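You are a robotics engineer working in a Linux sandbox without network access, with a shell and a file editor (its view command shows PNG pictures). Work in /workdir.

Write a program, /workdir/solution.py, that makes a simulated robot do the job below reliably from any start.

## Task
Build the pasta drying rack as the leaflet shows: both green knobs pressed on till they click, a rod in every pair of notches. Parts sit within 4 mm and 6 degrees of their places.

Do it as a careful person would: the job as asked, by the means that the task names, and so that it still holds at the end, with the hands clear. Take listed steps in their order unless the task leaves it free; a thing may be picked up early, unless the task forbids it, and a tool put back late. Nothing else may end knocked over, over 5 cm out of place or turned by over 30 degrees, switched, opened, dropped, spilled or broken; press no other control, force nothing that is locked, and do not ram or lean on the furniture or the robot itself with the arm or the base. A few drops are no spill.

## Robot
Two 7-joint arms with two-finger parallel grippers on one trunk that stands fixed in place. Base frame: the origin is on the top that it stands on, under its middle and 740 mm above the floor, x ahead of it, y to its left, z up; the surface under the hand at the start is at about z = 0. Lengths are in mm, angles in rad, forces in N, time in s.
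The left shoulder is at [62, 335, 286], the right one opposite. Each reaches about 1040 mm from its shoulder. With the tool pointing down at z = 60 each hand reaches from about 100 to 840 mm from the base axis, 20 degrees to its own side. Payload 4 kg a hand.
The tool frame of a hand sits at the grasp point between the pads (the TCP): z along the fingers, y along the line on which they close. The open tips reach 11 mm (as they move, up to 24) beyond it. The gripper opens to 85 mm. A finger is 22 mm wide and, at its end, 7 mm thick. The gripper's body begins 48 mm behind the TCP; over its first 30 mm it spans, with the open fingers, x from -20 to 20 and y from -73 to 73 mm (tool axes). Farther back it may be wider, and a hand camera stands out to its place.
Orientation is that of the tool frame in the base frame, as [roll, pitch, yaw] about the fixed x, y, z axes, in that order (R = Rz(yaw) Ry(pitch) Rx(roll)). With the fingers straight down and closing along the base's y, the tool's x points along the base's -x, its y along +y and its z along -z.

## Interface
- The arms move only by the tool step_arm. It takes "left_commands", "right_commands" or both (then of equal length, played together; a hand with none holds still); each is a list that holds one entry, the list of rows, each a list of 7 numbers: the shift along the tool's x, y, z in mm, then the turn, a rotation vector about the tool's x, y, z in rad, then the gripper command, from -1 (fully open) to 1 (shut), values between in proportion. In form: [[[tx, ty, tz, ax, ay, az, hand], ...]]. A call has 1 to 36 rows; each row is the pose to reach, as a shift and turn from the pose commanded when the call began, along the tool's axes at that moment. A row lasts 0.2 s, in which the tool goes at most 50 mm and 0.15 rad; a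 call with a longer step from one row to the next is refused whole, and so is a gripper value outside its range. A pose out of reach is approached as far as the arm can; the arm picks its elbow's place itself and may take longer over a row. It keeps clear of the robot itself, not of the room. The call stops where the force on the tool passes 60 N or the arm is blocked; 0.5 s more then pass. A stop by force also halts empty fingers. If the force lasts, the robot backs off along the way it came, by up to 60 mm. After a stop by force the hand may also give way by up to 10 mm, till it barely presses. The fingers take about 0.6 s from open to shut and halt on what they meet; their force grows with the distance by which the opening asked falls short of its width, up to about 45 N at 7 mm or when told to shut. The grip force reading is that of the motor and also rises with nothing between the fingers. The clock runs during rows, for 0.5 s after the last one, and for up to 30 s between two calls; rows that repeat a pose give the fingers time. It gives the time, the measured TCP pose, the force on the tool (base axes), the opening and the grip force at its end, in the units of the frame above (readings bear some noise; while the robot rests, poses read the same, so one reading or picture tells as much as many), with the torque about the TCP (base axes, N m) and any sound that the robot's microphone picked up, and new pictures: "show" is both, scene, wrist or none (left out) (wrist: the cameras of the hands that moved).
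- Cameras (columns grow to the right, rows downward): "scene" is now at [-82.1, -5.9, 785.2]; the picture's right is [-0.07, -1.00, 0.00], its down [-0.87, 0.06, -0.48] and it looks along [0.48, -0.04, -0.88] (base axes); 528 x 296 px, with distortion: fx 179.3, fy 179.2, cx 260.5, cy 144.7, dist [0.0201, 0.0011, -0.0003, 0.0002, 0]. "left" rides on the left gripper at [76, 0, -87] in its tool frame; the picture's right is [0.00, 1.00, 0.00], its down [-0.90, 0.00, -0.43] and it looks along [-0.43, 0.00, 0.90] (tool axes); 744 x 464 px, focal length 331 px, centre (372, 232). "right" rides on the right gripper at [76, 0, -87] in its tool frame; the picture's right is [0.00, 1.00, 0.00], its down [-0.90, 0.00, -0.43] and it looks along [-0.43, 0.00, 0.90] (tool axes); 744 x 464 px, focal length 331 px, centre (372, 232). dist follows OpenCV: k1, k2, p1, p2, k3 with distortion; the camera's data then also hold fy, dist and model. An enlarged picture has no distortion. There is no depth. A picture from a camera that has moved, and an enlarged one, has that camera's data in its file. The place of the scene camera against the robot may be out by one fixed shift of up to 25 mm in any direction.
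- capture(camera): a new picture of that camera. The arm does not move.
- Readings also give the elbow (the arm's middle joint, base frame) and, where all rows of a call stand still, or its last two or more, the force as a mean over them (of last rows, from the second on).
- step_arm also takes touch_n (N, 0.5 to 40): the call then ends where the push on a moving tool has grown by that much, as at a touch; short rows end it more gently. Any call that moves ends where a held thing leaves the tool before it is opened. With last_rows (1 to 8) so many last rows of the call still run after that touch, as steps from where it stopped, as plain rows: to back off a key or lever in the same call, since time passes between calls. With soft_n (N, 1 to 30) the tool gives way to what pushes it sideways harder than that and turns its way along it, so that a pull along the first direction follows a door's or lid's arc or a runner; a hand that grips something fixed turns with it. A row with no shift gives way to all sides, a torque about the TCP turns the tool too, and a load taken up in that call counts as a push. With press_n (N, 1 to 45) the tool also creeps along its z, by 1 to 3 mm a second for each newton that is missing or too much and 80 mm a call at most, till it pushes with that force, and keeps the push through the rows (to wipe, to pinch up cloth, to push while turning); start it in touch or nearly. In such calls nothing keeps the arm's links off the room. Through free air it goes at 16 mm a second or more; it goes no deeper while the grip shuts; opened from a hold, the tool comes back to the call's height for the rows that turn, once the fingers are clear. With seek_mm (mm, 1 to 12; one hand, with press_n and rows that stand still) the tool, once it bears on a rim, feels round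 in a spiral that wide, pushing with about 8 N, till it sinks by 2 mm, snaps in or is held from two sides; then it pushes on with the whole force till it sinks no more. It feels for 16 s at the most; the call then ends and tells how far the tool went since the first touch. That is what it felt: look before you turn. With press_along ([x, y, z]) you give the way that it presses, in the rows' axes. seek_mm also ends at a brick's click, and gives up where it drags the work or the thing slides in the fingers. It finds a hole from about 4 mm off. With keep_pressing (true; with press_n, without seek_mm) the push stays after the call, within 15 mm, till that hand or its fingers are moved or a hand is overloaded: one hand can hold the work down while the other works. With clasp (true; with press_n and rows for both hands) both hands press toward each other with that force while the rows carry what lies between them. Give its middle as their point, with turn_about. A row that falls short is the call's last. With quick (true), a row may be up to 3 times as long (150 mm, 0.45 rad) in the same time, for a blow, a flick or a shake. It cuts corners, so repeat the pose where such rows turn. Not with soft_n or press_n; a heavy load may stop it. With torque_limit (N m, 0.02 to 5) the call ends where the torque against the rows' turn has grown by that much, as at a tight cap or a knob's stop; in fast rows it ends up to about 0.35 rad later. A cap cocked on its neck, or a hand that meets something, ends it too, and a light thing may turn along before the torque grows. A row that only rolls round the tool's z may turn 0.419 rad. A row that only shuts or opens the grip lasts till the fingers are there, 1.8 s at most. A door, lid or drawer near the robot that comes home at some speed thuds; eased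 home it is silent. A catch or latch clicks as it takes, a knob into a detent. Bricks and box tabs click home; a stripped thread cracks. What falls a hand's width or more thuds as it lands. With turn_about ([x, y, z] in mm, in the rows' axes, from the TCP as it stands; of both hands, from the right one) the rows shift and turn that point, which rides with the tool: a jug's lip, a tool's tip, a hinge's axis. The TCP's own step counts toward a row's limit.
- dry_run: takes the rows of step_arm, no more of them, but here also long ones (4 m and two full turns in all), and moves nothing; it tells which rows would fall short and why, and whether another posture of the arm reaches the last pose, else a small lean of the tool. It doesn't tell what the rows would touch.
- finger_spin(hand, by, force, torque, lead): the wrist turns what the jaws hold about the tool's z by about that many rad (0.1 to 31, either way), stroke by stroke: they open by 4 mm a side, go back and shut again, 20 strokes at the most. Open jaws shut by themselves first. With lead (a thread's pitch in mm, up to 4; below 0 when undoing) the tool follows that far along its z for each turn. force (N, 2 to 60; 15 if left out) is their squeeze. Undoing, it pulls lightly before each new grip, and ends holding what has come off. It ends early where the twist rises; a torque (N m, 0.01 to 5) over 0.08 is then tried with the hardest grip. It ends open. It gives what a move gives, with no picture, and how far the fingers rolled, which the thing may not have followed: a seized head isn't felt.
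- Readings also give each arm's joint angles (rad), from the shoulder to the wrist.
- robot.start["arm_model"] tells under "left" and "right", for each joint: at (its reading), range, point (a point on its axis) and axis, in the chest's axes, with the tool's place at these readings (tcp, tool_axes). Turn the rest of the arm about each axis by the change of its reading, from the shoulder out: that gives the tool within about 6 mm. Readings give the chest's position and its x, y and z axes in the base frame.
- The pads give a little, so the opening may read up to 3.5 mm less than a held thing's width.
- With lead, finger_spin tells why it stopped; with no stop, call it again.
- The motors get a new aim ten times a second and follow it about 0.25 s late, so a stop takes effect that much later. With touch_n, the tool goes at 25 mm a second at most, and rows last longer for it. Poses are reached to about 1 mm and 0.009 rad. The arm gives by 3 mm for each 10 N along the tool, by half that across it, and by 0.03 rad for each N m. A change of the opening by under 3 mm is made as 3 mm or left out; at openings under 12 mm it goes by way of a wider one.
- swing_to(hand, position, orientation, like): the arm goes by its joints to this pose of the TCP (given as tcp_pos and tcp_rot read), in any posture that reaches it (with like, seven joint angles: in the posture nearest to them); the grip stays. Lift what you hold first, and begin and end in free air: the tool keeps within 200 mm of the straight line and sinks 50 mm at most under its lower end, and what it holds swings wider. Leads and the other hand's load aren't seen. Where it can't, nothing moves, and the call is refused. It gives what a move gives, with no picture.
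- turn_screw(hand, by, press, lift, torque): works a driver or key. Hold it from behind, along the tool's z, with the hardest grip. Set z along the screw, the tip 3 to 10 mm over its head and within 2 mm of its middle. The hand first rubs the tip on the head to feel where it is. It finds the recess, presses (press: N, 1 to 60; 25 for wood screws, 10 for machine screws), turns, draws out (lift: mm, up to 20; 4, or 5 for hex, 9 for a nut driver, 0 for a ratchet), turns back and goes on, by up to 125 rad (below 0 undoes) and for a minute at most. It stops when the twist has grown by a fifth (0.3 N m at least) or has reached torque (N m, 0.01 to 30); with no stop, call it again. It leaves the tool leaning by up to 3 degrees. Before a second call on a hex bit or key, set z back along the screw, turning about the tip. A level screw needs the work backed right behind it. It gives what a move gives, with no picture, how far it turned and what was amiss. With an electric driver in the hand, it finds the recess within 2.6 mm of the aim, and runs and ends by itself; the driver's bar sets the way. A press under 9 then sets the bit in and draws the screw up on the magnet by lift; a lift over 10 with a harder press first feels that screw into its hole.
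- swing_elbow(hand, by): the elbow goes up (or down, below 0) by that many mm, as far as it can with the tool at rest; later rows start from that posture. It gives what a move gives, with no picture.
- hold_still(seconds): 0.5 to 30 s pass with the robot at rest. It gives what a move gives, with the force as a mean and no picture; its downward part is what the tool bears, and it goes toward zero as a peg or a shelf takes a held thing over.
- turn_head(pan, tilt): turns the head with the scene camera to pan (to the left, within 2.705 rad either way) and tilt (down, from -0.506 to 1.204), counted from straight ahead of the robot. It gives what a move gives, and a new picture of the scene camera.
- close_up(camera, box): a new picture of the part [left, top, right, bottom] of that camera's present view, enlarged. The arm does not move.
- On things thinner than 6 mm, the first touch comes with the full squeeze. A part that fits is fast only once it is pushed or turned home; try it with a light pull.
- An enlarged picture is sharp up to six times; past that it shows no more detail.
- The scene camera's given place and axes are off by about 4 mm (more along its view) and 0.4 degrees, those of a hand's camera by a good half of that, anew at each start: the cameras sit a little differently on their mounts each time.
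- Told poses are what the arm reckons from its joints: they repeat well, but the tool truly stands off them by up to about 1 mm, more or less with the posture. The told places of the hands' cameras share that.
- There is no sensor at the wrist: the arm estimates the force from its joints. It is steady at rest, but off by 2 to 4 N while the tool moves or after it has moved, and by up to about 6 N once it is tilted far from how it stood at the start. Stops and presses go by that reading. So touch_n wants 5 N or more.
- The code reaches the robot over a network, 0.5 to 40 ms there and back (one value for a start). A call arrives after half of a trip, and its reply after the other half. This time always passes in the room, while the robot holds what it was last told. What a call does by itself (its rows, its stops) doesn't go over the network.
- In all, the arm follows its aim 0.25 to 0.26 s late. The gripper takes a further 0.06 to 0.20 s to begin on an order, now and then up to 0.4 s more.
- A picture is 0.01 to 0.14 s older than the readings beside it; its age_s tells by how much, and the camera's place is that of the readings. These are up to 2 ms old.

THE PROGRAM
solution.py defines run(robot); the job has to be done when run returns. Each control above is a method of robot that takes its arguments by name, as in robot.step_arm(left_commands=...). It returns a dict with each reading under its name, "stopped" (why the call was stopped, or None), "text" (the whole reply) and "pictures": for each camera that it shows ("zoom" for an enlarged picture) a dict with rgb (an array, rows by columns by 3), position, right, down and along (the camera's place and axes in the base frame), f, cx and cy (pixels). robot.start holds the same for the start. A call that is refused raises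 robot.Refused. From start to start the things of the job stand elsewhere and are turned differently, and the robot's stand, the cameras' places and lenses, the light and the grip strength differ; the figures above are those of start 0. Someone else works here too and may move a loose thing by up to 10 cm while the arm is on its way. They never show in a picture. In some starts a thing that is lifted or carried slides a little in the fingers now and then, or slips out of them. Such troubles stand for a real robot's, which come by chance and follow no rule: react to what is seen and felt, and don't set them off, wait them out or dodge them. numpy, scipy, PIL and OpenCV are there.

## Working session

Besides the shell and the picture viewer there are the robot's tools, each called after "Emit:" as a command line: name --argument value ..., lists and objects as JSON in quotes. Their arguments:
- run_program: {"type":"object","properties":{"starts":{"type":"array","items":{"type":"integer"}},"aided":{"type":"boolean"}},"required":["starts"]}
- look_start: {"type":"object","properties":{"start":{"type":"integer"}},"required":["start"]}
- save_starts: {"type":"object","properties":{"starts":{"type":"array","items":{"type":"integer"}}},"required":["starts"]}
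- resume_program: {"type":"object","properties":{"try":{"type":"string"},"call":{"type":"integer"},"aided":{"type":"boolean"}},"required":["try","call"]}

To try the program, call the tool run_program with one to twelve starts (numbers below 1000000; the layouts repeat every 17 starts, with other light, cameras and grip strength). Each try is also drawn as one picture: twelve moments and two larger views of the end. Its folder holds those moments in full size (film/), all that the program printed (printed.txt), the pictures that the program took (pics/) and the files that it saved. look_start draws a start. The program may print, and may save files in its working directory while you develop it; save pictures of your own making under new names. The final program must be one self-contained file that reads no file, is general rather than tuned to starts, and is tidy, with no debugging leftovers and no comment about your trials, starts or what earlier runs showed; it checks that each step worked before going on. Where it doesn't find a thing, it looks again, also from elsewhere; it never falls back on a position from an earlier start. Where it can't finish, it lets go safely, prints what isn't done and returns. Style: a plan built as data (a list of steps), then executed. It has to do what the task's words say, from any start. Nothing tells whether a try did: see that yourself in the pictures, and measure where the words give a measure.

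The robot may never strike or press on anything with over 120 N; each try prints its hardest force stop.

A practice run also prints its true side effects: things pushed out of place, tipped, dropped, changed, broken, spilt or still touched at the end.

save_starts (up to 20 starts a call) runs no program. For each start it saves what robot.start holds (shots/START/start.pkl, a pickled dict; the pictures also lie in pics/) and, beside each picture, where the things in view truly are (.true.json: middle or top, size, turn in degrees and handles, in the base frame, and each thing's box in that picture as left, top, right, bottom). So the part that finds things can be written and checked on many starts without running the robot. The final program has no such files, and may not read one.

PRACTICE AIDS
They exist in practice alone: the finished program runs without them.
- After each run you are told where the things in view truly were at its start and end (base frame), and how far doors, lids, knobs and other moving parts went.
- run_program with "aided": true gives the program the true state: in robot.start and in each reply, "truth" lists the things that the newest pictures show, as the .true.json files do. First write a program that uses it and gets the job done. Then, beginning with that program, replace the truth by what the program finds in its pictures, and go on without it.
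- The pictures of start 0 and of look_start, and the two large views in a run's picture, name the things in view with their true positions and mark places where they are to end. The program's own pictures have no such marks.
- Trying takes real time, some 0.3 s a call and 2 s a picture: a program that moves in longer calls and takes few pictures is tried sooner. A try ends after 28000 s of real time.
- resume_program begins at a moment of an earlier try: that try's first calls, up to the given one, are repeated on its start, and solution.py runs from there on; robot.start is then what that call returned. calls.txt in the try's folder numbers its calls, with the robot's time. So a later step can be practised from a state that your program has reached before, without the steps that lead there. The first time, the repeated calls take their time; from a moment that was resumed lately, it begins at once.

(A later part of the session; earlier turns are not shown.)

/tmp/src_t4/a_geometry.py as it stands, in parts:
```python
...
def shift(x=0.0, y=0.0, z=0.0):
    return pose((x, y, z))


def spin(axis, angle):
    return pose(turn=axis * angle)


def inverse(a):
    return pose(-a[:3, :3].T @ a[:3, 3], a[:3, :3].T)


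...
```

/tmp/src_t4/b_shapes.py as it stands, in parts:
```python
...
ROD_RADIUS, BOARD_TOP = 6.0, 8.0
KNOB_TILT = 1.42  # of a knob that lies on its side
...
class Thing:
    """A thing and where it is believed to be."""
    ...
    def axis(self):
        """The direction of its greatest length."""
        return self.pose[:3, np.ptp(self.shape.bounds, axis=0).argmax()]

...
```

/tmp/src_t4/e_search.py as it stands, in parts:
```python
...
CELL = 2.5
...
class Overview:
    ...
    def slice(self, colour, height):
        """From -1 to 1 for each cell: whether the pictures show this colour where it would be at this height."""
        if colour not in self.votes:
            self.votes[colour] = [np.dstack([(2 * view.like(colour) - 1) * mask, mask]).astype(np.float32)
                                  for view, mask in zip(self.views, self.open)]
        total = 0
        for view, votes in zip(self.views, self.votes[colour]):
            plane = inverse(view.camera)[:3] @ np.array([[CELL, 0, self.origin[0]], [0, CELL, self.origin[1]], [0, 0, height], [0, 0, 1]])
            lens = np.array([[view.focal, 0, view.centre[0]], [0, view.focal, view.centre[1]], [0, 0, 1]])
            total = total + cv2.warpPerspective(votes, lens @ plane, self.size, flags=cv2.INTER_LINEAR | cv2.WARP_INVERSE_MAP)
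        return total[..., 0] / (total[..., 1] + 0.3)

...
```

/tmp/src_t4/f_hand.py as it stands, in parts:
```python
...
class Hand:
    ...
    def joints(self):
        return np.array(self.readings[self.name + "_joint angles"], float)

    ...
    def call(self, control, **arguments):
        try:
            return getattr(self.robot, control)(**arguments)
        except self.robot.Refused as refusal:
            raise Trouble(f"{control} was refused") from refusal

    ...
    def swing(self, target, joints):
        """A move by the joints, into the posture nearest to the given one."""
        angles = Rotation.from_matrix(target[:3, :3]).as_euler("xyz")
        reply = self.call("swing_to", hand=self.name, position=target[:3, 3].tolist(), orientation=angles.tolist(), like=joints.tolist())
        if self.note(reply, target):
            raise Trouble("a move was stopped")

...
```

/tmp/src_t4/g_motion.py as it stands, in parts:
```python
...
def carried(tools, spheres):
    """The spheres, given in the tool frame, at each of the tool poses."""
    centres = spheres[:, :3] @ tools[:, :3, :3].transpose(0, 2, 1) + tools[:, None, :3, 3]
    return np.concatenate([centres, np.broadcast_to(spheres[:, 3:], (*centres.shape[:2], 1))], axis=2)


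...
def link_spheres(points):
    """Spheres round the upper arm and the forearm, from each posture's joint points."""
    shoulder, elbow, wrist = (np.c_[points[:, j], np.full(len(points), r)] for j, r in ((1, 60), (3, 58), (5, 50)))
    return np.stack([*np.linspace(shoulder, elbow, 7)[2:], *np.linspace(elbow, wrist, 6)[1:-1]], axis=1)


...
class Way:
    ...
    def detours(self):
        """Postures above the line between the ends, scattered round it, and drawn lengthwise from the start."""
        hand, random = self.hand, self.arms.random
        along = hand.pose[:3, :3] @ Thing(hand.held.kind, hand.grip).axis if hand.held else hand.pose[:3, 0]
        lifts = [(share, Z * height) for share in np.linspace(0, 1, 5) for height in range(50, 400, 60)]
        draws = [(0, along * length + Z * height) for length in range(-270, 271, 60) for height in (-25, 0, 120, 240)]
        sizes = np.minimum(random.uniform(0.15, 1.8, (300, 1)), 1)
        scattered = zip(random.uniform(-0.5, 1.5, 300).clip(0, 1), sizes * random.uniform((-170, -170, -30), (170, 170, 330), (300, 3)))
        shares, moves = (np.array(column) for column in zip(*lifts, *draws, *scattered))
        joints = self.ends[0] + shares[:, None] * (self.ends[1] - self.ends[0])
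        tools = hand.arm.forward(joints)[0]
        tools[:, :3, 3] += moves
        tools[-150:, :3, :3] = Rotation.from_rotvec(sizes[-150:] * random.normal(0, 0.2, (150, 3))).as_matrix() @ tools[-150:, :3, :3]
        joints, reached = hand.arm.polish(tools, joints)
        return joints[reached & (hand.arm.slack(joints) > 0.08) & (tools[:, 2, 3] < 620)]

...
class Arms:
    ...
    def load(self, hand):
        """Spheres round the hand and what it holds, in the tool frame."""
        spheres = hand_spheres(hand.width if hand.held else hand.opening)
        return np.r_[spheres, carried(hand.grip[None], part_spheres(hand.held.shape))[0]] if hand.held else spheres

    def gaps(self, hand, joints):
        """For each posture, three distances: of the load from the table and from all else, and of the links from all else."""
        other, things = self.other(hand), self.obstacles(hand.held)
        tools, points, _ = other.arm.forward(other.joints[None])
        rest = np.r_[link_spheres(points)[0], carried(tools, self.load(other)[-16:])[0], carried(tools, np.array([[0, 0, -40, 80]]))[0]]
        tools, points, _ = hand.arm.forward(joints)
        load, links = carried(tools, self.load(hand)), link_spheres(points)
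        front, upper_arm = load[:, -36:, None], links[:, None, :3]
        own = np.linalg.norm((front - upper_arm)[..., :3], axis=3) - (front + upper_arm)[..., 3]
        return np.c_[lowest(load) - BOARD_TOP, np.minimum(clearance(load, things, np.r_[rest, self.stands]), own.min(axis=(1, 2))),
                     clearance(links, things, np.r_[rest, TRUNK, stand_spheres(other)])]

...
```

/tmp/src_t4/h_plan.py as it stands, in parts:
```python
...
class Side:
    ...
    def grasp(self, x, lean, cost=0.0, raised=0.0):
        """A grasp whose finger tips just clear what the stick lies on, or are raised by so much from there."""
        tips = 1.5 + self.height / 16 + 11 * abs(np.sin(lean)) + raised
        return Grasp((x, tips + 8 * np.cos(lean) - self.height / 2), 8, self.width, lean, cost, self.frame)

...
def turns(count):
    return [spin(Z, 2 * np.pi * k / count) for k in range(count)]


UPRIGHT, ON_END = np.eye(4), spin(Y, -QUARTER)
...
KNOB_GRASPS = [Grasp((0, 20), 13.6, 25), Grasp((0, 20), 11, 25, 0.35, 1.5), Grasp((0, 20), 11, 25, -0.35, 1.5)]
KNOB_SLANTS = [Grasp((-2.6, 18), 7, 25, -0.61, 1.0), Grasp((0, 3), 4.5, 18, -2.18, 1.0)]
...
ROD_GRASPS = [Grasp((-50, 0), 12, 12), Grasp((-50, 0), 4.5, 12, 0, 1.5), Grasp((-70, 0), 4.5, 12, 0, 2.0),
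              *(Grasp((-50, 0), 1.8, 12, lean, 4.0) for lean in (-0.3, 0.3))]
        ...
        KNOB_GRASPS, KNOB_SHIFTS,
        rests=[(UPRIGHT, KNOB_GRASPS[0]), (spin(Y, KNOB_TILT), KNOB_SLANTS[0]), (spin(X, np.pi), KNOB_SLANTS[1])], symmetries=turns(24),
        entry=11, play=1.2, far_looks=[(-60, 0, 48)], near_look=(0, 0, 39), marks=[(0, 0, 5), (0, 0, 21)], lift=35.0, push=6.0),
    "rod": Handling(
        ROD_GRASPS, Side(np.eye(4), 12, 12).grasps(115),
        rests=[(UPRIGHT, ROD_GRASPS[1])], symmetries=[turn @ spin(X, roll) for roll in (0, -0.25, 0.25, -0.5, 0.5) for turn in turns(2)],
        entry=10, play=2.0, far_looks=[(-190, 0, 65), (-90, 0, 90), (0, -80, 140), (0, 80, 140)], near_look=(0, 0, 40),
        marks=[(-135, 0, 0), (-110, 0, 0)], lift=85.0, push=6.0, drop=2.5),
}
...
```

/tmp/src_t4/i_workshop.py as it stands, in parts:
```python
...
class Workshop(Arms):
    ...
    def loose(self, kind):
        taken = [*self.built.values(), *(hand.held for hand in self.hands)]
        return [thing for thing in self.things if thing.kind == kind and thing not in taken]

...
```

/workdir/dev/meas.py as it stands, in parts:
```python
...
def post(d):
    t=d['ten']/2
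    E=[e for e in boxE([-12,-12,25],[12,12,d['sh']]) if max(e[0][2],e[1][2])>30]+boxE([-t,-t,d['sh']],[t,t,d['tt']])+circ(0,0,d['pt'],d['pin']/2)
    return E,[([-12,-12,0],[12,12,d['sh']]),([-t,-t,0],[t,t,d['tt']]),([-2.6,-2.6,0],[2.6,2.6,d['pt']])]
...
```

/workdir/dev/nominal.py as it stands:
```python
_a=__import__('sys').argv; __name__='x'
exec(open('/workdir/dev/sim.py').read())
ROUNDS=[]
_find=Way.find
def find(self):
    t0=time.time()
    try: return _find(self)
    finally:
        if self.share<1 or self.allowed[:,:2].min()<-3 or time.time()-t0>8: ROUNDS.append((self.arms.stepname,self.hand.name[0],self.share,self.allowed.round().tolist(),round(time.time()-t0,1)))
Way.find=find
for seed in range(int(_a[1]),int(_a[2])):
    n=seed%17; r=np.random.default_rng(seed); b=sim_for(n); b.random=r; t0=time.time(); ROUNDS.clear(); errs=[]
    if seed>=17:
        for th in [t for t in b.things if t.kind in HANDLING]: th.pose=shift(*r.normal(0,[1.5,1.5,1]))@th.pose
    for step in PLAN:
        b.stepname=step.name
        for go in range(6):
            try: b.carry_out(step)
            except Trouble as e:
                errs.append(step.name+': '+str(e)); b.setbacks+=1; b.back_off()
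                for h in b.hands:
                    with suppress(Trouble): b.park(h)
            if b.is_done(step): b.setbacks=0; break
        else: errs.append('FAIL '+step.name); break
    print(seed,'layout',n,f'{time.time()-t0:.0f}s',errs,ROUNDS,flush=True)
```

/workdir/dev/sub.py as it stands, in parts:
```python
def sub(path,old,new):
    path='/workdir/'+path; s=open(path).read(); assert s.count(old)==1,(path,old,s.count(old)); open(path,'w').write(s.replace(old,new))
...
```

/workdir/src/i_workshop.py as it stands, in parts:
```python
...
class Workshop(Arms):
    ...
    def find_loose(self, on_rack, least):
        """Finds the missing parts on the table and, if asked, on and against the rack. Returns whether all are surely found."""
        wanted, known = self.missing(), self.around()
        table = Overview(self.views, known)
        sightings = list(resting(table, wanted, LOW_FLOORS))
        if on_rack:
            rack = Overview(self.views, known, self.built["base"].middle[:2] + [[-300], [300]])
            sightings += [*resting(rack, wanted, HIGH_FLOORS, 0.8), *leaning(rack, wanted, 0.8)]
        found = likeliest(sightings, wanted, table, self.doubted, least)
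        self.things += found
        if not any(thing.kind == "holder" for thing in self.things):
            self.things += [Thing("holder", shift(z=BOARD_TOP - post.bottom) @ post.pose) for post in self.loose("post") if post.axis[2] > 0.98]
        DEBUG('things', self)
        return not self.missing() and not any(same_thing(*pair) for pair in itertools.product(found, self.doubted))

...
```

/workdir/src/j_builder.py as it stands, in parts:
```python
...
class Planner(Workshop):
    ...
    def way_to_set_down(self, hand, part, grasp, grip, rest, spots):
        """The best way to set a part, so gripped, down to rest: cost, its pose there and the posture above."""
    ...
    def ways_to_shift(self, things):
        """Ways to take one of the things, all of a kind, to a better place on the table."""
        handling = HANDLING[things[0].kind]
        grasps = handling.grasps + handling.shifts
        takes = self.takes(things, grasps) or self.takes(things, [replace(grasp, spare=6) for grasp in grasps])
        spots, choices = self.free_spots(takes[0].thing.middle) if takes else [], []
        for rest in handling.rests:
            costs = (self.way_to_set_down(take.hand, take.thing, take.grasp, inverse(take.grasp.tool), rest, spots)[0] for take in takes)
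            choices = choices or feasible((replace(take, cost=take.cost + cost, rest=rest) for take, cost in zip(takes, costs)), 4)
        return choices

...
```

```bash
cd /workdir && cat src/a_geometry.py src/b_shapes.py src/c_kinematics.py
```

```text
"""Builds the pasta drying rack.

PLAN lists the leaflet's steps. The hand cameras survey the table and find each part by fitting its
shape to the pictures. For each step a hand takes a part, measures how it sits in the fingers and
where its seat is, lowers it by touch, and looks whether it is in place; the knobs are pressed till
they click. After a setback the hands back off, everything is surveyed anew, and the plan goes on.
"""
import itertools
from contextlib import suppress
from dataclasses import dataclass, field, replace

import cv2
import numpy as np
from scipy.ndimage import map_coordinates
from scipy.sparse.csgraph import dijkstra
from scipy.spatial import ConvexHull
from scipy.spatial.distance import cdist
from scipy.spatial.transform import Rotation

# ----------------------------------------------------------------------------
# Poses (4 x 4 matrices; mm and rad)
# ----------------------------------------------------------------------------

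HANDS = ("left", "right")
X, Y, Z = np.eye(3)


def pose(position=(0, 0, 0), turn=(0, 0, 0)):
    """A pose from a position and a rotation vector or rotation matrix."""
    out = np.eye(4)
    turn = np.asarray(turn, float)
    out[:3, :3] = turn if turn.ndim == 2 else cv2.Rodrigues(turn)[0]
    out[:3, 3] = position
    return out


def shift(x=0.0, y=0.0, z=0.0):
    return pose((x, y, z))


def spin(axis, angle):
    return pose(turn=axis * angle)


def inverse(a):
    return pose(-a[:3, :3].T @ a[:3, 3], a[:3, :3].T)


def apply(a, points):
    return np.asarray(points, float) @ a[:3, :3].T + a[:3, 3]


def turn_of(a):
    return Rotation.from_matrix(a[:3, :3]).as_rotvec()


def yaw_of(a):
    return float(np.arctan2(a[1, 0], a[0, 0]))


def gap(a, b):
    """The distance and the angle between two poses."""
    d = inverse(a) @ b
    return float(np.linalg.norm(d[:3, 3])), float(np.linalg.norm(turn_of(d)))


def blend(a, b, share):
    d = inverse(a) @ b
    return a @ pose(d[:3, 3] * share, turn_of(d) * share)


def unit(v):
    v = np.asarray(v, float)
    return v / np.maximum(np.linalg.norm(v, axis=-1, keepdims=True), 1e-9)


def wrap(angle):
    return (angle + np.pi) % (2 * np.pi) - np.pi


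def frame_along(origin, axis):
    """A frame with its x along the axis and its y level."""
    return shift(*origin) @ spin(Z, np.arctan2(axis[1], axis[0])) @ spin(Y, -np.arctan2(axis[2], np.hypot(*axis[:2])))


TOOL_DOWN = pose(turn=np.diag([-1.0, 1.0, -1.0]))


def tool_down(position, heading, lean=0.0):
    """The tool pointing down, its camera toward the heading, the fingers leaning toward the camera's side."""
    return shift(*position) @ spin(Z, heading + np.pi) @ TOOL_DOWN @ spin(Y, lean)


class Trouble(Exception):
    """Something did not go as planned."""
# ----------------------------------------------------------------------------
# The kit: sizes of the parts and their shapes
# ----------------------------------------------------------------------------

SLAB_TOP, SOCKET_TOP, POST_SPAN = 22.0, 52.0, 105.0
SHOULDER, TENON_TOP, PIN_TOP = 200.0, 225.5, 249.3
ARM_HEIGHT, NOTCH_FLOOR, BAR_HEIGHT, KNOB_HEIGHT = 26.0, 16.0, 12.0, 26.0
NOTCHES = (-110.0, -75.0, -40.0, 40.0, 75.0, 110.0)
ROD_RADIUS, BOARD_TOP = 6.0, 8.0
KNOB_TILT = 1.42  # of a knob that lies on its side


def corners_of(low, high):
    return np.array(list(itertools.product(*zip(low, high))), float)


def box_distance(points, low, high):
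    x, y, z = (np.abs(points - (low + high) / 2) - (high - low) / 2).T
    outside = np.sqrt(np.maximum(x, 0) ** 2 + np.maximum(y, 0) ** 2 + np.maximum(z, 0) ** 2)
    return outside + np.minimum(np.maximum(np.maximum(x, y), z), 0)


class Shape:
    """A thing in its own frame: convex pieces, and the sharp edges by which it is recognised."""

    def __init__(self, colour=None):
        self.colour = colour
        self.hulls = []
        self.planes = []
        self.boxes = np.zeros((0, 2, 3))
        self.edges = np.zeros((0, 2, 3))
        self.rounds = []
        self.parts = [self]

    def joined(self, other):
        """A shape of two materials."""
        both = Shape()
        both.parts, both.boxes = [self, other], np.r_[self.boxes, other.boxes]
        both.hulls, both.planes = self.hulls + other.hulls, self.planes + other.planes
        return both

    def piece(self, vertices):
        vertices = np.asarray(vertices, float)
        self.hulls.append(vertices)
        self.planes.append(np.unique(np.round(ConvexHull(vertices).equations, 4), axis=0))
        self.boxes = np.r_[self.boxes, [[vertices.min(axis=0), vertices.max(axis=0)]]]
        return self

    def loop(self, points):
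        points = np.asarray(points, float)
        self.edges = np.r_[self.edges, np.stack([points, np.roll(points, -1, axis=0)], axis=1)]
        return self

    def line(self, start, end):
        self.edges = np.r_[self.edges, [[start, end]]]
        return self

    def block(self, low, high, edges=True):
        corners = corners_of(low, high)
        for i, j in itertools.combinations(range(8), 2):
            if edges and i ^ j in (1, 2, 4):
                self.line(corners[i], corners[j])
        return self.piece(corners)

    def square(self, x, z, side, y=0.0):
        return self.loop([(x + a * side / 2, y + b * side / 2, z) for a, b in ((1, 1), (-1, 1), (-1, -1), (1, -1))])

    def circle(self, x, z, radius):
        return self.loop(self._rings([(radius, z)], 16) + [x, 0, 0])

    def lathe(self, profile, frame=np.eye(4)):
        """A convex piece turned about the frame's z, from (radius, height) pairs."""
        self.rounds.append(apply(frame, self._rings(profile, 48)))
        return self.piece(apply(frame, self._rings(profile, 20)))

    def slab(self, low, high, radius):
        """A block with rounded edges, of whose outline only the upper edges count: its sides lie in shadow."""
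        bulge = radius * unit([v for v in itertools.product((-1, -0.41, 0, 0.41, 1), repeat=3) if np.abs(v).max() == 1])
        surface = (corners_of(np.add(low, radius), np.subtract(high, radius))[:, None] + bulge).reshape(-1, 3)
        self.rounds.append(surface[surface[:, 2] > high[2] - 1.01 * radius])
        self.piece(corners_of(low, high))
        self.planes[-1] = np.array([[*n, 0.15 - (surface @ n).max()] for n in unit(
            [v for v in itertools.product((-1, 0, 1), repeat=3) if any(v)])])
        return self

    @staticmethod
    def _rings(profile, count):
        angles = np.arange(count) * 2 * np.pi / count
        return np.array([(r * np.cos(a), r * np.sin(a), z) for r, z in profile for a in angles])

    @property
    def bounds(self):
        return self.boxes[:, 0].min(axis=0), self.boxes[:, 1].max(axis=0)

    def blocks(self, starts, end, grow=0.0):
        """Whether the segments from the starts to the end pass through the shape, grown by that much."""
        hit = np.zeros(len(starts), bool)
        for planes in self.planes:
            near = starts @ planes[:, :3].T + planes[:, 3] - grow
            far = planes[:, :3] @ end + planes[:, 3] - grow
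            with np.errstate(divide="ignore", invalid="ignore"):
                share = near / (near - far)
            enter = np.where(near > 0, np.where(far < 0, share, 2.0), 0.0).max(axis=1)
            leave = np.where((near <= 0) & (far > 0), share, 1.0).min(axis=1)
            hit |= enter < leave
        return hit

    def distance(self, points):
        """The signed distance from the points to the boxes round the pieces."""
        distance = box_distance(points, *self.bounds)
        near = np.flatnonzero(distance < 90)
        if len(self.boxes) > 1 and len(near):
            distance[near] = np.min([box_distance(points[near], *box) for box in self.boxes], axis=0)
        return distance


def base_shape():
    sockets = Shape("brass")
    for x in (-POST_SPAN, POST_SPAN):
        for side in (-1, 1):
            sockets.block((x + side * 12.7, -16, SLAB_TOP), (x + side * 16, 16, SOCKET_TOP), edges=False)
            sockets.block((x - 16, side * 12.7, SLAB_TOP), (x + 16, side * 16, SOCKET_TOP), edges=False)
            for other in (-1, 1):
                sockets.line((x + side * 16, other * 16, SLAB_TOP), (x + side * 16, other * 16, SOCKET_TOP))
        for z, side in ((SOCKET_TOP, 32.1), (SOCKET_TOP, 25.6), (SLAB_TOP, 32.1)):
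            sockets.square(x, z, side)
    return Shape("marble").slab((-135, -65, 0), (135, 65, SLAB_TOP), 2.5).joined(sockets)


def post_shape():
    wood = Shape("walnut").block((-12, -12, 1.5), (12, 12, SHOULDER)).block((-6, -6, SHOULDER), (6, 6, TENON_TOP - 1.5))
    for half, z, narrow_z in ((12, 1.5, 0), (6, TENON_TOP - 1.5, TENON_TOP)):
        wood.piece(np.r_[corners_of((-half, -half, z), (half, half, z)),
                         corners_of((1.5 - half, 1.5 - half, narrow_z), (half - 1.5, half - 1.5, narrow_z))])
        wood.square(0, narrow_z, 2 * half - 3)
    pin = Shape("brass").lathe([(4, TENON_TOP), (4, PIN_TOP - 0.8), (3.2, PIN_TOP)])
    return wood.joined(pin.circle(0, PIN_TOP - 0.8, 4).circle(0, PIN_TOP, 3.2))


def arm_shape():
    shape = Shape("walnut").block((-128, -11, 0), (128, 11, NOTCH_FLOOR), edges=False)
    profile = [(-128, 0), (-128, ARM_HEIGHT)]
    for x in NOTCHES:
        flank = [(7.9, ARM_HEIGHT), (6.4, ARM_HEIGHT - 2.2), (6.4, NOTCH_FLOOR)]
        profile += [(x - dx, z) for dx, z in flank] + [(x + dx, z) for dx, z in flank[::-1]]
    profile += [(128, ARM_HEIGHT), (128, 0)]
    for y in (-11, 11):
        shape.loop([(x, y, z) for x, z in profile])
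    for x, z in profile:
        if z != ARM_HEIGHT - 2.2:
            shape.line((x, -11, z), (x, 11, z))
    for tooth in [profile[:5]] + [profile[k:k + 6] for k in range(5, 35, 6)] + [profile[-5:]]:
        shape.piece([(x, y, z) for x, z in tooth for y in (-11, 11)])
    return shape.square(0, ARM_HEIGHT, 13.2).square(0, 0, 13.2)


def bar_shape():
    shape = Shape("walnut").block((-120, -11, 0), (120, 11, BAR_HEIGHT))
    for x, z in itertools.product((-POST_SPAN, POST_SPAN), (0, BAR_HEIGHT)):
        shape.circle(x, z, 4.75)
    return shape


def knob_shape():
    head = [(8.5 + 4 * np.cos(a), middle + side * 4 * np.sin(a))
            for middle, side in ((17, -1), (KNOB_HEIGHT - 4, 1)) for a in np.linspace(0, np.pi / 2, 5)]
    return Shape("green").lathe([(8.5, 0), (9, 0.5), (9, 13)]).lathe(head).circle(0, 0, 4.3)


def rod_shape():
    return Shape("beech").lathe([(5, -135), (ROD_RADIUS, -134), (ROD_RADIUS, 134), (5, 135)], spin(Y, np.pi / 2))


def fingertip(width):
    """How far the finger tips reach beyond the TCP at this opening."""
    return 24.0 + 57.15 * (np.sqrt(1 - (width / 114.3 - 0.103) ** 2) - 0.9947)


def gripper_shape(width):
    """The fingers and the palm in the tool frame, as far as they can hide things from the camera."""
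    shape, half, tip = Shape(), width / 2, fingertip(width)
    for side in (-1, 1):
        outlines = [
            (11, [(half, tip), (half + 7, tip), (half + 7, tip - 38), (half, tip - 38)]),
            (8, [(half + 7, tip - 6), (half + 14, tip - 6), (half + 14, tip - 46), (half + 7, tip - 46)]),
            (15, [(half + 8, tip - 40), (half + 32, tip - 43), (73, -72), (45, -85)]),
            (20, [(half, tip - 39), (half + 14, tip - 44), (22, -85), (6, -85)]),
        ]
        for depth, outline in outlines:
            shape.piece([(x, side * y, z) for y, z in outline for x in (-depth, depth)])
    return shape.block((-20, -24, -90), (20, 24, -48), edges=False)


SHAPES = {"base": base_shape(), "post": post_shape(), "arm": arm_shape(), "bar": bar_shape(),
          "knob": knob_shape(), "rod": rod_shape(),
          "leaflet": Shape("marble").block((-210, 0, -2), (210, 305, 0)),
          "holder": Shape().block((-19, -19, 0), (19, 19, 18)),
          "unseen": Shape().block((170, -1000, 0), (1000, 1000, 275)),
          "wall": Shape().block((690, -1500, 0), (1500, 1500, 1500))}


@dataclass(eq=False)
class Thing:
    """A thing and where it is believed to be."""
    kind: str
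    pose: np.ndarray

    @property
    def shape(self):
        return SHAPES[self.kind]

    @property
    def middle(self):
        return apply(self.pose, np.mean(self.shape.bounds, axis=0))

    @property
    def axis(self):
        """The direction of its greatest length."""
        return self.pose[:3, np.ptp(self.shape.bounds, axis=0).argmax()]

    @property
    def is_long(self):
        return np.ptp(self.shape.bounds, axis=0).max() > 100

    @property
    def is_lying(self):
        return self.is_long and abs(self.axis[2]) < 0.7

    @property
    def heading(self):
        return float(np.arctan2(self.axis[1], self.axis[0]))

    @property
    def bottom(self):
        return apply(self.pose, np.concatenate(self.shape.hulls))[:, 2].min()
# ----------------------------------------------------------------------------
# Arm kinematics
# ----------------------------------------------------------------------------

UPPER_ARM, FOREARM, WRIST_TO_TCP = 420.8, 314.4, 309.5


class Kinematics:
    """Forward and inverse kinematics of one arm, for many postures at once."""

    def __init__(self, model, chest):
        self.at = np.array(model["at"], float)
        self.low, self.high = np.array(model["range"], float).T
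        self.points = apply(chest, model["point"])
        self.axes = unit(np.array(model["axis"]) @ chest[:3, :3].T)
        tool_axes = Rotation.from_matrix(np.array(model["tool_axes"]).T).as_matrix()
        self.tool = chest @ pose(model["tcp"], tool_axes)
        self.cross = np.array([np.cross(np.eye(3), axis) for axis in self.axes])
        _, points, axes = self.forward(np.zeros((1, 7)))
        self.shoulder = np.r_[points[0, 0, :2], points[0, 1, 2]]
        self.sign = np.sign(axes[0].sum(axis=1))

    def forward(self, joints):
        """The tool poses and each joint's point and axis."""
        count = len(joints)
        turn, move = np.tile(np.eye(3), (count, 1, 1)), np.zeros((count, 3))
        points, axes = np.empty((count, 7, 3)), np.empty((count, 7, 3))
        for j, cross in enumerate(self.cross):
            points[:, j] = turn @ self.points[j] + move
            axes[:, j] = turn @ self.axes[j]
            angle = (joints[:, j] - self.at[j])[:, None, None]
            turn = turn @ (np.eye(3) + np.sin(angle) * cross + (1 - np.cos(angle)) * (cross @ cross))
            move = points[:, j] - turn @ self.points[j]
        tools = np.tile(np.eye(4), (count, 1, 1))
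        tools[:, :3, :3] = turn @ self.tool[:3, :3]
        tools[:, :3, 3] = turn @ self.tool[:3, 3] + move
        return tools, points, axes

    def polish(self, targets, joints, rounds=6):
        """The nearest postures that reach the targets, and whether they do."""
        joints = np.array(joints, float)
        for index in range(rounds + 1):
            tools, points, axes = self.forward(joints)
            twist = Rotation.from_matrix(targets[:, :3, :3] @ tools[:, :3, :3].transpose(0, 2, 1))
            error = np.c_[(targets[:, :3, 3] - tools[:, :3, 3]) / 300, twist.as_rotvec()]
            if index == rounds:
                return joints, np.linalg.norm(error, axis=1) < 0.003
            jac = np.concatenate([np.cross(axes, tools[:, None, :3, 3] - points) / 300, axes], axis=2)
            step = jac @ np.linalg.solve(jac.transpose(0, 2, 1) @ jac + 3e-4 * np.eye(6), error[..., None])
            joints += np.clip(step[..., 0], -0.35, 0.35)

    def guess(self, targets, swivel):
        """Elbow-up postures of the idealised arm, the elbow swung by swivel about the shoulder-wrist line."""
        reach = targets[:, :3, 3] - WRIST_TO_TCP * targets[:, :3, 2] - self.shoulder
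        length = np.linalg.norm(reach, axis=1, keepdims=True)
        along = reach / length
        up = unit(Z - along * along[:, 2:])
        swivel = np.reshape(swivel, (-1, 1))
        out = np.cos(swivel) * up + np.sin(swivel) * np.cross(along, up)
        cosine = np.clip((UPPER_ARM**2 + length**2 - FOREARM**2) / (2 * UPPER_ARM * length), -1, 0.9999)
        upper = cosine * along + np.sqrt(1 - cosine**2) * out
        fore = unit(reach - UPPER_ARM * upper)
        hinge = unit(np.cross(upper, fore))
        first = Rotation.from_matrix(np.stack([np.cross(hinge, upper), hinge, upper], axis=2))
        second = np.stack([np.cross(hinge, fore), hinge, fore], axis=1)
        last = second @ targets[:, :3, :3] @ np.diag([-1.0, -1.0, 1.0])
        bend = np.arccos(np.clip((upper * fore).sum(axis=1), -1, 1))
        return np.c_[self._ball(first.as_matrix(), True), bend, self._ball(last, False)] * self.sign

    @staticmethod
    def _ball(turn, untwisted_link):
        """z-y-z angles of a shoulder or wrist, on the branch that keeps the arm's links untwisted."""
        angles = np.c_[np.arctan2(turn[:, 1, 2], turn[:, 0, 2]), np.arccos(np.clip(turn[:, 2, 2], -1, 1)),
                       np.arctan2(turn[:, 2, 1], -turn[:, 2, 0])]
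        flip = np.abs(angles[:, 2 if untwisted_link else 0]) > 2.2
        angles[flip] = angles[flip] * [1, -1, 1] + [np.pi, 0, np.pi]
        return wrap(angles)

    def between(self, start, end, distance, angle):
        """Postures on the line between two postures, so many mm and rad of the tool apart at most."""
        tools = self.forward(np.linspace(start, end, 9))[0]
        steps = np.array([gap(a, b) for a, b in zip(tools, tools[1:])]) / [distance, angle]
        return np.linspace(start, end, int(8 * steps.max()) + 2)

    def slack(self, joints):
        """How far each posture is from its nearest joint limit or from the stretched arm."""
        room = np.minimum(joints - self.low, self.high - joints)
        room[:, 3] = np.minimum(room[:, 3] * 1.5, joints[:, 3] - 0.35)
        return room.min(axis=1)

    def solve(self, targets, swivel):
        """Postures for the targets, and their slack (negative where there is none)."""
        joints, reached = self.polish(targets, self.guess(targets, swivel), rounds=4)
        return joints, np.where(reached, self.slack(joints), -1.0)
```

```bash
cd /workdir && python3 - <<'E'
exec(open('dev/sub.py').read())
sub('src/e_search.py','''        total = 0
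        for view, votes in zip(self.views, self.votes[colour]):
            plane = inverse(view.camera)[:3] @ np.array([[CELL, 0, self.origin[0]], [0, CELL, self.origin[1]], [0, 0, height], [0, 0, 1]])
''','''        total, cells = 0, np.array([[CELL, 0, self.origin[0]], [0, CELL, self.origin[1]], [0, 0, height], [0, 0, 1]])
        for view, votes in zip(self.views, self.votes[colour]):
            plane = inverse(view.camera)[:3] @ cells
''')
sub('src/f_hand.py','''        angles = Rotation.from_matrix(target[:3, :3]).as_euler("xyz")
        reply = self.call("swing_to", hand=self.name, position=target[:3, 3].tolist(), orientation=angles.tolist(), like=joints.tolist())
''','''        position, angles = target[:3, 3].tolist(), Rotation.from_matrix(target[:3, :3]).as_euler("xyz").tolist()
        reply = self.call("swing_to", hand=self.name, position=position, orientation=angles, like=joints.tolist())
''')
sub('src/g_motion.py','''        scattered = zip(random.uniform(-0.5, 1.5, 300).clip(0, 1), sizes * random.uniform((-170, -170, -30), (170, 170, 330), (300, 3)))
''','''        scattered = zip(random.uniform(-0.5, 1.5, 300).clip(0, 1),
                        sizes * random.uniform((-170, -170, -30), (170, 170, 330), (300, 3)))
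''')
sub('src/g_motion.py','''        rest = np.r_[link_spheres(points)[0], carried(tools, self.load(other)[-16:])[0], carried(tools, np.array([[0, 0, -40, 80]]))[0]]
''','''        rest = np.r_[link_spheres(points)[0], carried(tools, np.r_[self.load(other)[-16:], [(0, 0, -40, 80)]])[0]]
''')
sub('src/h_plan.py','''        rests=[(UPRIGHT, KNOB_GRASPS[0]), (spin(Y, KNOB_TILT), KNOB_SLANTS[0]), (spin(X, np.pi), KNOB_SLANTS[1])], symmetries=turns(24),
''','''        rests=[(UPRIGHT, KNOB_GRASPS[0]), (spin(Y, KNOB_TILT), KNOB_SLANTS[0]), (spin(X, np.pi), KNOB_SLANTS[1])],
        symmetries=turns(24),
''')
sub('src/h_plan.py','''        rests=[(UPRIGHT, ROD_GRASPS[1])], symmetries=[turn @ spin(X, roll) for roll in (0, -0.25, 0.25, -0.5, 0.5) for turn in turns(2)],
''','''        rests=[(UPRIGHT, ROD_GRASPS[1])],
        symmetries=[turn @ spin(X, roll) for roll in (0, -0.25, 0.25, -0.5, 0.5) for turn in turns(2)],
''')
sub('src/i_workshop.py','''            self.things += [Thing("holder", shift(z=BOARD_TOP - post.bottom) @ post.pose) for post in self.loose("post") if post.axis[2] > 0.98]
''','''            standing = [post for post in self.loose("post") if post.axis[2] > 0.98]
            self.things += [Thing("holder", shift(z=BOARD_TOP - post.bottom) @ post.pose) for post in standing]
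''')
sub('src/j_builder.py','''            costs = (self.way_to_set_down(take.hand, take.thing, take.grasp, inverse(take.grasp.tool), rest, spots)[0] for take in takes)
''','''            costs = (self.way_to_set_down(take.hand, take.thing, take.grasp, inverse(take.grasp.tool), rest, spots)[0]
                     for take in takes)
''')
E
python3 dev/build.py final && python3 dev/lint.py; cat dev/lib.py | head -20; cat src/d_vision.py
```

```text
2347 lines
long []
[]
import glob, pickle, time, sys, json, os
for _f in sorted(glob.glob('/workdir/src/[a-y]_*.py')): exec(compile(open(_f).read(),_f,'exec'))
np.set_printoptions(precision=3,suppress=True,linewidth=200)
sys.path.insert(0,'/workdir/dev')
from mont import mont
def overlay(view,things,others=(),gain=1.0):
    im=np.clip(view.image[:,:,::-1]*gain,0,255).astype('u1').copy()
    for t in things:
      for tr in trace(view,t.shape,t.pose,[o for o in others if o is not t]):
        for p,o in zip(tr.pixels,tr.outline): cv2.circle(im,(int(p[0]*16),int(p[1]*16)),14,(0,255,0) if o else (255,255,0),-1,shift=4)
    return im
def show(T): return f'{np.round(T[:3,3],2)} rpy{np.round(np.degrees(Rotation.from_matrix(T[:3,:3]).as_euler("xyz")),2)}'
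def showfit(f): return f'{show(f.pose)} sup {f.support:.2f} ev {f.evidence:.0f} fill {f.fill:.2f} len {f.length:.0f}'
def loadpic(path):
    p=json.load(open(path[:-4]+'.json')); p['rgb']=cv2.imread(path)[:,:,::-1].copy(); return p
def survey_views(n):
    d=glob.glob(f'/workdir/runs/01[567]_start{n}')[0]
    out,start=pickle.load(open(d+'/survey.pkl','rb')); vs=[]; cams={}
    for name,p,w,tb,q,oq in out:
        v=View(p,w,cams.setdefault(name,Camera(tb))); v.name=name; vs.append(v)
# ----------------------------------------------------------------------------
# Pictures, colours and the fitting of shapes to pictures
# ----------------------------------------------------------------------------

CAMERA_MOUNT = pose((76, 0, -87), np.array([[0, -0.902, -0.4317], [1, 0, 0], [0, -0.4317, 0.902]]))
SPACING = 4.0


def ramp(values, low, high):
    return np.clip((values - low) / (high - low), 0, 1)


def tints(rgb):
    """Redness, yellowness and brightness, on a log scale."""
    log = np.log(np.asarray(rgb, np.float32) + 4)
    return np.stack([log[..., 0] - log[..., 1], log[..., 1] - log[..., 2], log.mean(axis=-1)], axis=-1)


def table_tint(rgb):
    """The tint of the bare table top, which is the commonest bright, yellowish colour in view."""
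    values = tints(cv2.GaussianBlur(rgb[:300], (0, 0), 1.5)[::3, ::3]).reshape(-1, 3)
    values = values[values[:, 2] > np.percentile(values[:, 2], 40)]
    centre = np.array([0.16, 0.27, np.median(values[:, 2])])
    for radius in (0.16, 0.12, 0.09, 0.07):
        near = np.linalg.norm(values[:, :2] - centre[:2], axis=1) < radius
        if near.sum() > 50:
            centre = np.median(values[near], axis=0)
    return centre


def likeness(colour, tint):
    """How much tints, taken relative to the table's, look like a material (0 to 1)."""
    red, yellow, light = np.moveaxis(tint, -1, 0)
    if colour == "walnut":
        return ramp(red - 0.6 * np.maximum(yellow, 0), 0.0, 0.09) * ramp(-light, 0.15, 0.4) * ramp(-yellow, -0.35, -0.2)
    if colour == "green":
        return ramp(-red, 0.24, 0.4) * ramp(yellow, -0.2, -0.05)
    if colour == "brass":
        return ramp(yellow - np.maximum(red, 0), 0.22, 0.42) * ramp(red, -0.25, -0.12)
    if colour == "marble":
        return ramp(-yellow, 0.05, 0.12) * ramp(light, -0.3, -0.05)
    if colour == "beech":
        return ramp(yellow + red, 0.05, 0.17) * ramp(yellow - 0.7 * red, -0.02, 0.05) * ramp(-yellow, -0.6, -0.45)
    return ramp(-np.hypot(red, yellow), -0.14, -0.08) * ramp(light, -0.6, -0.4)


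@dataclass(eq=False)
class Camera:
    """A hand camera: the table's tint in its pictures, and how it sits off its told pose."""
    table: np.ndarray
    correction: np.ndarray = field(default_factory=lambda: np.eye(4))


class View:
    """A picture of a hand camera, with the camera's and the tool's pose in the base frame."""

    def __init__(self, picture, width, source):
        axes = np.array([picture["right"], picture["down"], picture["along"]], float).T
        self.told = pose(picture["position"], Rotation.from_matrix(axes).as_matrix())
        self.tool = self.told @ inverse(CAMERA_MOUNT)
        self.source = source
        self.focal = float(picture["f"])
        self.coarseness = np.sqrt(self.focal / 331)
        self.centre = np.array([picture["cx"], picture["cy"]], float) - 0.5
        self.image = cv2.GaussianBlur(np.asarray(picture["rgb"], np.float32), (0, 0), 0.7)
        self.size = np.array(self.image.shape[1::-1])
        self.gripper = gripper_shape(width)
        DEBUG('view', self, width)
        self.load = []
        self.table = np.r_[source.table[:2], table_brightness(picture["rgb"], source.table)]

    @property
    def camera(self):
        return self.told @ self.source.correction

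    def project(self, points):
        return project(self, apply(inverse(self.camera), points))

    def depth(self, points):
        return apply(inverse(self.camera), points)[..., 2]

    def inside(self, pixels, margin=3):
        return ((pixels >= margin) & (pixels <= self.size - 1 - margin)).all(axis=-1)

    def sample(self, pixels):
        grid = np.asarray(pixels, np.float32)
        return cv2.remap(self.image, grid[..., 0], grid[..., 1], cv2.INTER_LINEAR, borderMode=cv2.BORDER_REPLICATE)

    def like(self, colour, rgb=None):
        return likeness(colour, tints(self.image if rgb is None else rgb) - self.table)

    def sees(self, points, others=()):
        """Whether the points are in the picture and hidden neither by the fingers nor by other things."""
        seen = self.inside(self.project(points)) & (self.depth(points) > 20)
        for shape, place, grow in [(self.gripper, self.tool, 1.2)] + [(o.shape, o.pose, 0.3) for o in [*self.load, *others]]:
            if seen.any():
                back = inverse(place)
                seen[seen] = ~shape.blocks(apply(back, points[seen]), apply(back, self.camera[:3, 3]), grow)
        return seen

    def unhidden(self, things=()):
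        """A mask of the picture that leaves out the fingers and the things."""
        mask = np.ones(self.image.shape[:2], np.uint8)
        for shape, place in [(self.gripper, self.tool)] + [(thing.shape, thing.pose) for thing in [*self.load, *things]]:
            for corners in (apply(place, hull) for hull in shape.hulls):
                if self.depth(corners).min() > 5:
                    cv2.fillConvexPoly(mask, cv2.convexHull(np.int32(self.project(corners))), 0)
        return cv2.erode(mask, np.ones((5, 5), np.uint8))


def project(view, local):
    return view.centre + view.focal * local[..., :2] / np.maximum(local[..., 2:], 1.0)


@dataclass
class Trace:
    """Points on the visible edges of one material in one view, and the picture's edges near each."""
    view: View
    colour: str
    points: np.ndarray
    pixels: np.ndarray
    normals: np.ndarray
    outline: np.ndarray
    scale: np.ndarray
    offsets: np.ndarray = None
    strengths: np.ndarray = None


def trace(view, shape, place, others=()):
    """Where the shape's edges should appear, a Trace for each material. On an outline the normals point outward."""
    to_camera = inverse(view.camera) @ place
    back = inverse(to_camera)
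    tracks = []
    for part in shape.parts:
        edges = [part.edges]
        for vertices in part.rounds:
            hull = cv2.convexHull(np.float32(project(view, apply(to_camera, vertices))), returnPoints=False)[:, 0]
            edges.append(np.stack([vertices[hull], vertices[np.roll(hull, -1)]], axis=1))
        edges = np.concatenate(edges)
        counts = np.maximum(np.linalg.norm(edges[:, 1] - edges[:, 0], axis=1) / 0.4, 1).astype(int)
        which = np.repeat(np.arange(len(edges)), counts)
        step = ((edges[:, 1] - edges[:, 0]) / counts[:, None])[which]
        points = edges[which, 0] + step * (np.arange(len(which)) - (np.cumsum(counts) - counts)[which] + 0.5)[:, None]
        local = apply(to_camera, points)
        pixels = project(view, local)
        along = project(view, apply(to_camera, points + step)) - pixels
        run = np.cumsum(np.minimum(np.linalg.norm(along, axis=1), 50)) // (SPACING * view.coarseness)
        keep = np.flatnonzero((np.diff(run, prepend=0) > 0) & view.inside(pixels) & (local[:, 2] > 20))
        keep = keep[~shape.blocks(points[keep], back[:3, 3], -0.15)]
        keep = keep[view.sees(apply(place, points[keep]), others)]
        if len(keep) < 3:
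            continue
        pixels, scale = pixels[keep], view.focal / local[keep, 2]
        normals = unit(along[keep] @ [[0, 1], [-1, 0]])
        covered = []
        for side in (-1, 1):
            probe = pixels + side * normals * np.maximum(1.0, 0.4 * scale)[:, None]
            rays = np.c_[(probe - view.centre) / view.focal, np.ones(len(probe))] * 3000
            covered.append(part.blocks(apply(back, rays), back[:3, 3]))
        normals[covered[1] & ~covered[0]] *= -1
        outline = covered[0] != covered[1]
        shown = outline | (which[keep] < len(part.edges))
        if shown.any():
            tracks.append(Trace(view, part.colour, *(a[shown] for a in (points[keep], pixels, normals, outline, scale))))
    return tracks


def match(track, reach):
    """Notes the strongest edges of the picture within reach (mm) across each traced point."""
    view = track.view
    span = np.clip(reach * track.scale, 2.5, 50.0)[:, None]
    offsets = np.arange(-np.ceil(span.max()) - 2, np.ceil(span.max()) + 2.1, 0.5)
    grid = track.pixels[:, None] + offsets[None, :, None] * track.normals[:, None]
    sideways = (track.normals @ [[0, 1], [-1, 0]])[:, None] * view.coarseness
    profile = sum(view.sample(grid + k * sideways) for k in (-1.2, 0, 1.2)) / 3
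    slope = np.linalg.norm(profile[:, 5:-3] - profile[:, 3:-5], axis=2)
    contrast = slope / (np.linalg.norm(profile[:, 4:-4], axis=2) + 40)
    like = view.like(track.colour, profile)
    border = np.maximum(like[:, :-8] - like[:, 8:], -0.3)
    offsets = offsets[4:-4]
    before, after = np.roll(slope, 1, axis=1), np.roll(slope, -1, axis=1)
    peak = (slope >= before) & (slope > after) & (np.abs(offsets) < span) & view.inside(grid[:, 4:-4], 1)
    strength = peak * ramp(contrast, 0.012, 0.06) * (1 + np.minimum(contrast, 0.3)) * np.where(
        track.outline[:, None], 0.3 + 0.7 * border, 0.35)
    fine = np.clip(0.5 * (before - after) / np.minimum(before - 2 * slope + after, -1e-6), -1, 1)
    best = np.argsort(-strength, axis=1)[:, :5]
    track.offsets = np.take_along_axis(offsets + 0.5 * fine, best, axis=1)
    track.strengths = np.take_along_axis(strength, best, axis=1)
    return track


def settle(tracks, frames_of, values, sigma, reach, starts=1):
    """The values (prior: zero, within sigma) that best lay the tracks on the pictures' edges.

    frames_of(values) gives each track's camera-from-shape pose. The search is begun at so many
    starts, spread over the reach, so that it isn't caught by a neighbouring parallel edge.
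    """
    def across(guess):
        return np.concatenate([((project(t.view, apply(frame, t.points)) - t.pixels) * t.normals).sum(axis=1)
                               for t, frame in zip(tracks, frames_of(guess))])

    jac = np.stack([(across(values + step) - across(values - step)) / 0.002 for step in np.diag(sigma * 0.001)], axis=1)
    offsets, strengths, scale = (np.concatenate([getattr(t, name) for t in tracks]).astype(np.float32)
                                 for name in ("offsets", "strengths", "scale"))
    offsets -= across(values)[:, None]
    noise = np.concatenate([np.full(len(t.points), 0.45 * t.view.coarseness) for t in tracks])
    share = np.concatenate([np.full(len(t.points), (1 + len(t.points) / 30) ** -0.5) for t in tracks])
    outer = (jac[:, :, None] * jac[:, None]).reshape(len(jac), -1)
    eye, here = np.eye(len(values)), values / sigma
    modes = np.linalg.eigh(jac.T @ jac)[1]
    extent = np.minimum(1.0, 0.6 * reach / np.percentile(np.abs(jac @ modes) / scale[:, None] + 1e-9, 98, axis=0))
    changes = (np.random.default_rng(0).normal(size=(starts, len(values))) * extent) @ modes.T
    changes[0] = 0
    for factor in (0.45, 0.3, 0.2, 0.13, 0.08, 0.05, 0.05):
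        width = np.maximum(factor * reach * scale, 1.3 * noise).astype(np.float32)
        miss = offsets - (changes @ jac.T).astype(np.float32)[..., None]
        pull = strengths / (1 + (miss / width[:, None]) ** 2) ** 2
        nearest = pull.argmax(axis=2)
        pull = pull.max(axis=2) * share
        weight = pull / noise**2
        normal = (weight @ outer).reshape(-1, *eye.shape) + eye
        wanted = offsets[np.arange(len(offsets)), nearest]
        changes = np.linalg.solve(normal, ((weight * wanted) @ jac - here)[..., None])[..., 0]
    best = np.argmax(pull.sum(axis=1) - 0.5 * ((here + changes) ** 2).sum(axis=1))
    return values + changes[best] * sigma


def search_rounds(reach):
    """The reach (mm) and the number of starts of each round of a fit."""
    rounds = []
    while reach > 1.6:
        rounds.append((reach, 60))
        reach /= 2.2
    return rounds + [(1.5, 12), (0.8, 1)]


@dataclass
class Fit:
    """A fitted pose. found, missed: mm of its edges that the pictures show and lack. length: of its outline alone.
    support: the share of the outline that is found. fill: how much the colour inside is the part's own.
    """
    pose: np.ndarray
    found: float = 0.0
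    missed: float = 0.0
    length: float = 0.0
    support: float = 0.0
    fill: float = 0.0

    @property
    def evidence(self):
        return self.found - 0.8 * self.missed

    @property
    def good(self):
        return self.length > 20 and self.support + 0.3 * self.fill > 0.84

    def is_off_colour(self, least):
        """Whether the fill is under the least. A long outline that is all but complete makes up for that."""
        return self.fill < least and not (self.length > 100 and self.support > 0.93)


def fit(shape, start, views, sigma, reach, others=(), frame=None):
    """Fits the shape's pose to the views. sigma: how far it may shift and turn in the frame (default: at its middle)."""
    if frame is None:
        frame = start @ shift(*np.mean(shape.bounds, axis=0))
    values, sigma, inner = np.zeros(6), np.asarray(sigma, float), inverse(frame) @ start

    def placed(guess):
        return frame @ pose(guess[:3], guess[3:]) @ inner

    for width, starts in search_rounds(reach):
        tracks = [match(t, width) for view in views for t in trace(view, shape, placed(values), others)]
        if not tracks:
            return Fit(start)
        backs = [inverse(t.view.camera) for t in tracks]
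        values = settle(tracks, lambda guess: np.array(backs) @ placed(guess), values, sigma, width, starts)
    return judge(shape, placed(values), views, others)


def judge(shape, place, views, others=()):
    """How well the views bear out that the shape is at this place."""
    columns = []
    for track in [match(t, 0.8) for view in views for t in trace(view, shape, place, others)]:
        near = np.abs(track.offsets) < np.maximum(1.1, 0.6 * track.scale)[:, None]
        inward = track.pixels - track.normals * np.maximum(2.0, 1.2 * track.scale)[:, None]
        columns.append(np.c_[(near & (track.strengths > 0.08)).any(axis=1), track.outline,
                             SPACING * track.view.coarseness / track.scale,
                             track.view.like(track.colour, track.view.sample(inward[None]))[0]])
    if not columns or not np.concatenate(columns)[:, 1].any():
        return Fit(place)
    hits, outline, lengths, fills = np.concatenate(columns).T
    outline = outline > 0
    return Fit(place, lengths @ hits, lengths @ (1 - hits), lengths[outline].sum(), hits[outline].mean(), fills[outline].mean())


def table_brightness(rgb, table):
    """The table's brightness in this picture, whose exposure is its own."""
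    values = tints(cv2.GaussianBlur(rgb, (0, 0), 1.5)[::4, ::4]).reshape(-1, 3)
    bare = (np.linalg.norm(values[:, :2] - table[:2], axis=1) < 0.07) & (values[:, 2] > table[2] - 0.6)
    return float(np.median(values[bare, 2])) if bare.mean() > 0.03 else table[2]


def exposure_step(view, zoomed, box):
    """How much brighter an enlarged picture is than the part of the view that it shows."""
    left, top, right, bottom = np.round(box).astype(int)
    return float(tints(zoomed.image[::4, ::4])[..., 2].mean() - tints(view.image[top:bottom, left:right])[..., 2].mean())


def calibrate(cameras, views, base, others):
    """Corrects the cameras' poses, and the base's, so that all views agree on the base."""
    sigma = np.r_[5, 5, 0.3, 0.001, 0.001, 0.03, np.tile([2, 2, 2.5, 0.004, 0.004, 0.004], len(cameras))]
    level = shift(*base.pose[:2, 3]) @ spin(Z, yaw_of(base.pose))
    values = np.r_[np.zeros(6), np.ravel([[*c.correction[:3, 3], *turn_of(c.correction)] for c in cameras])]

    def poses(guess):
        change, *corrections = (pose(six[:3], six[3:]) for six in guess.reshape(-1, 6))
        return level @ change, dict(zip(cameras, corrections))

    def frames_of(guess):
        place, corrections = poses(guess)
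        return [inverse(t.view.told @ corrections[t.view.source]) @ place for t in tracks]

    places = [fit(base.shape, level, [view], [5, 5, 3, 0.003, 0.003, 0.02], 9, others).pose for view in views]
    for reach, width in ((1.2, 12), (1.2, 4), (1.5, 1.5), (0.8, 0.8)):
        tracks = [match(t, reach) for view, place in zip(views, places) for t in trace(view, base.shape, place, others)]
        values = settle(tracks, frames_of, values, sigma, width)
        base.pose, corrections = poses(values)
        places = places if width > 4 else [base.pose] * len(views)
        for camera in cameras:
            camera.correction = corrections[camera]
```

```bash
cd /workdir && cp solution.py dev/final_034.py && rm -rf src_bak_034 && cp -r src src_bak_034 && (OMP_NUM_THREADS=1 OPENBLAS_NUM_THREADS=1 timeout 500 python3 dev/nominal.py 0 3 2>&1 | cut -c1-250)
```

```text
0 layout 0 24s [] []
1 layout 1 31s [] []
2 layout 2 31s [] []
```

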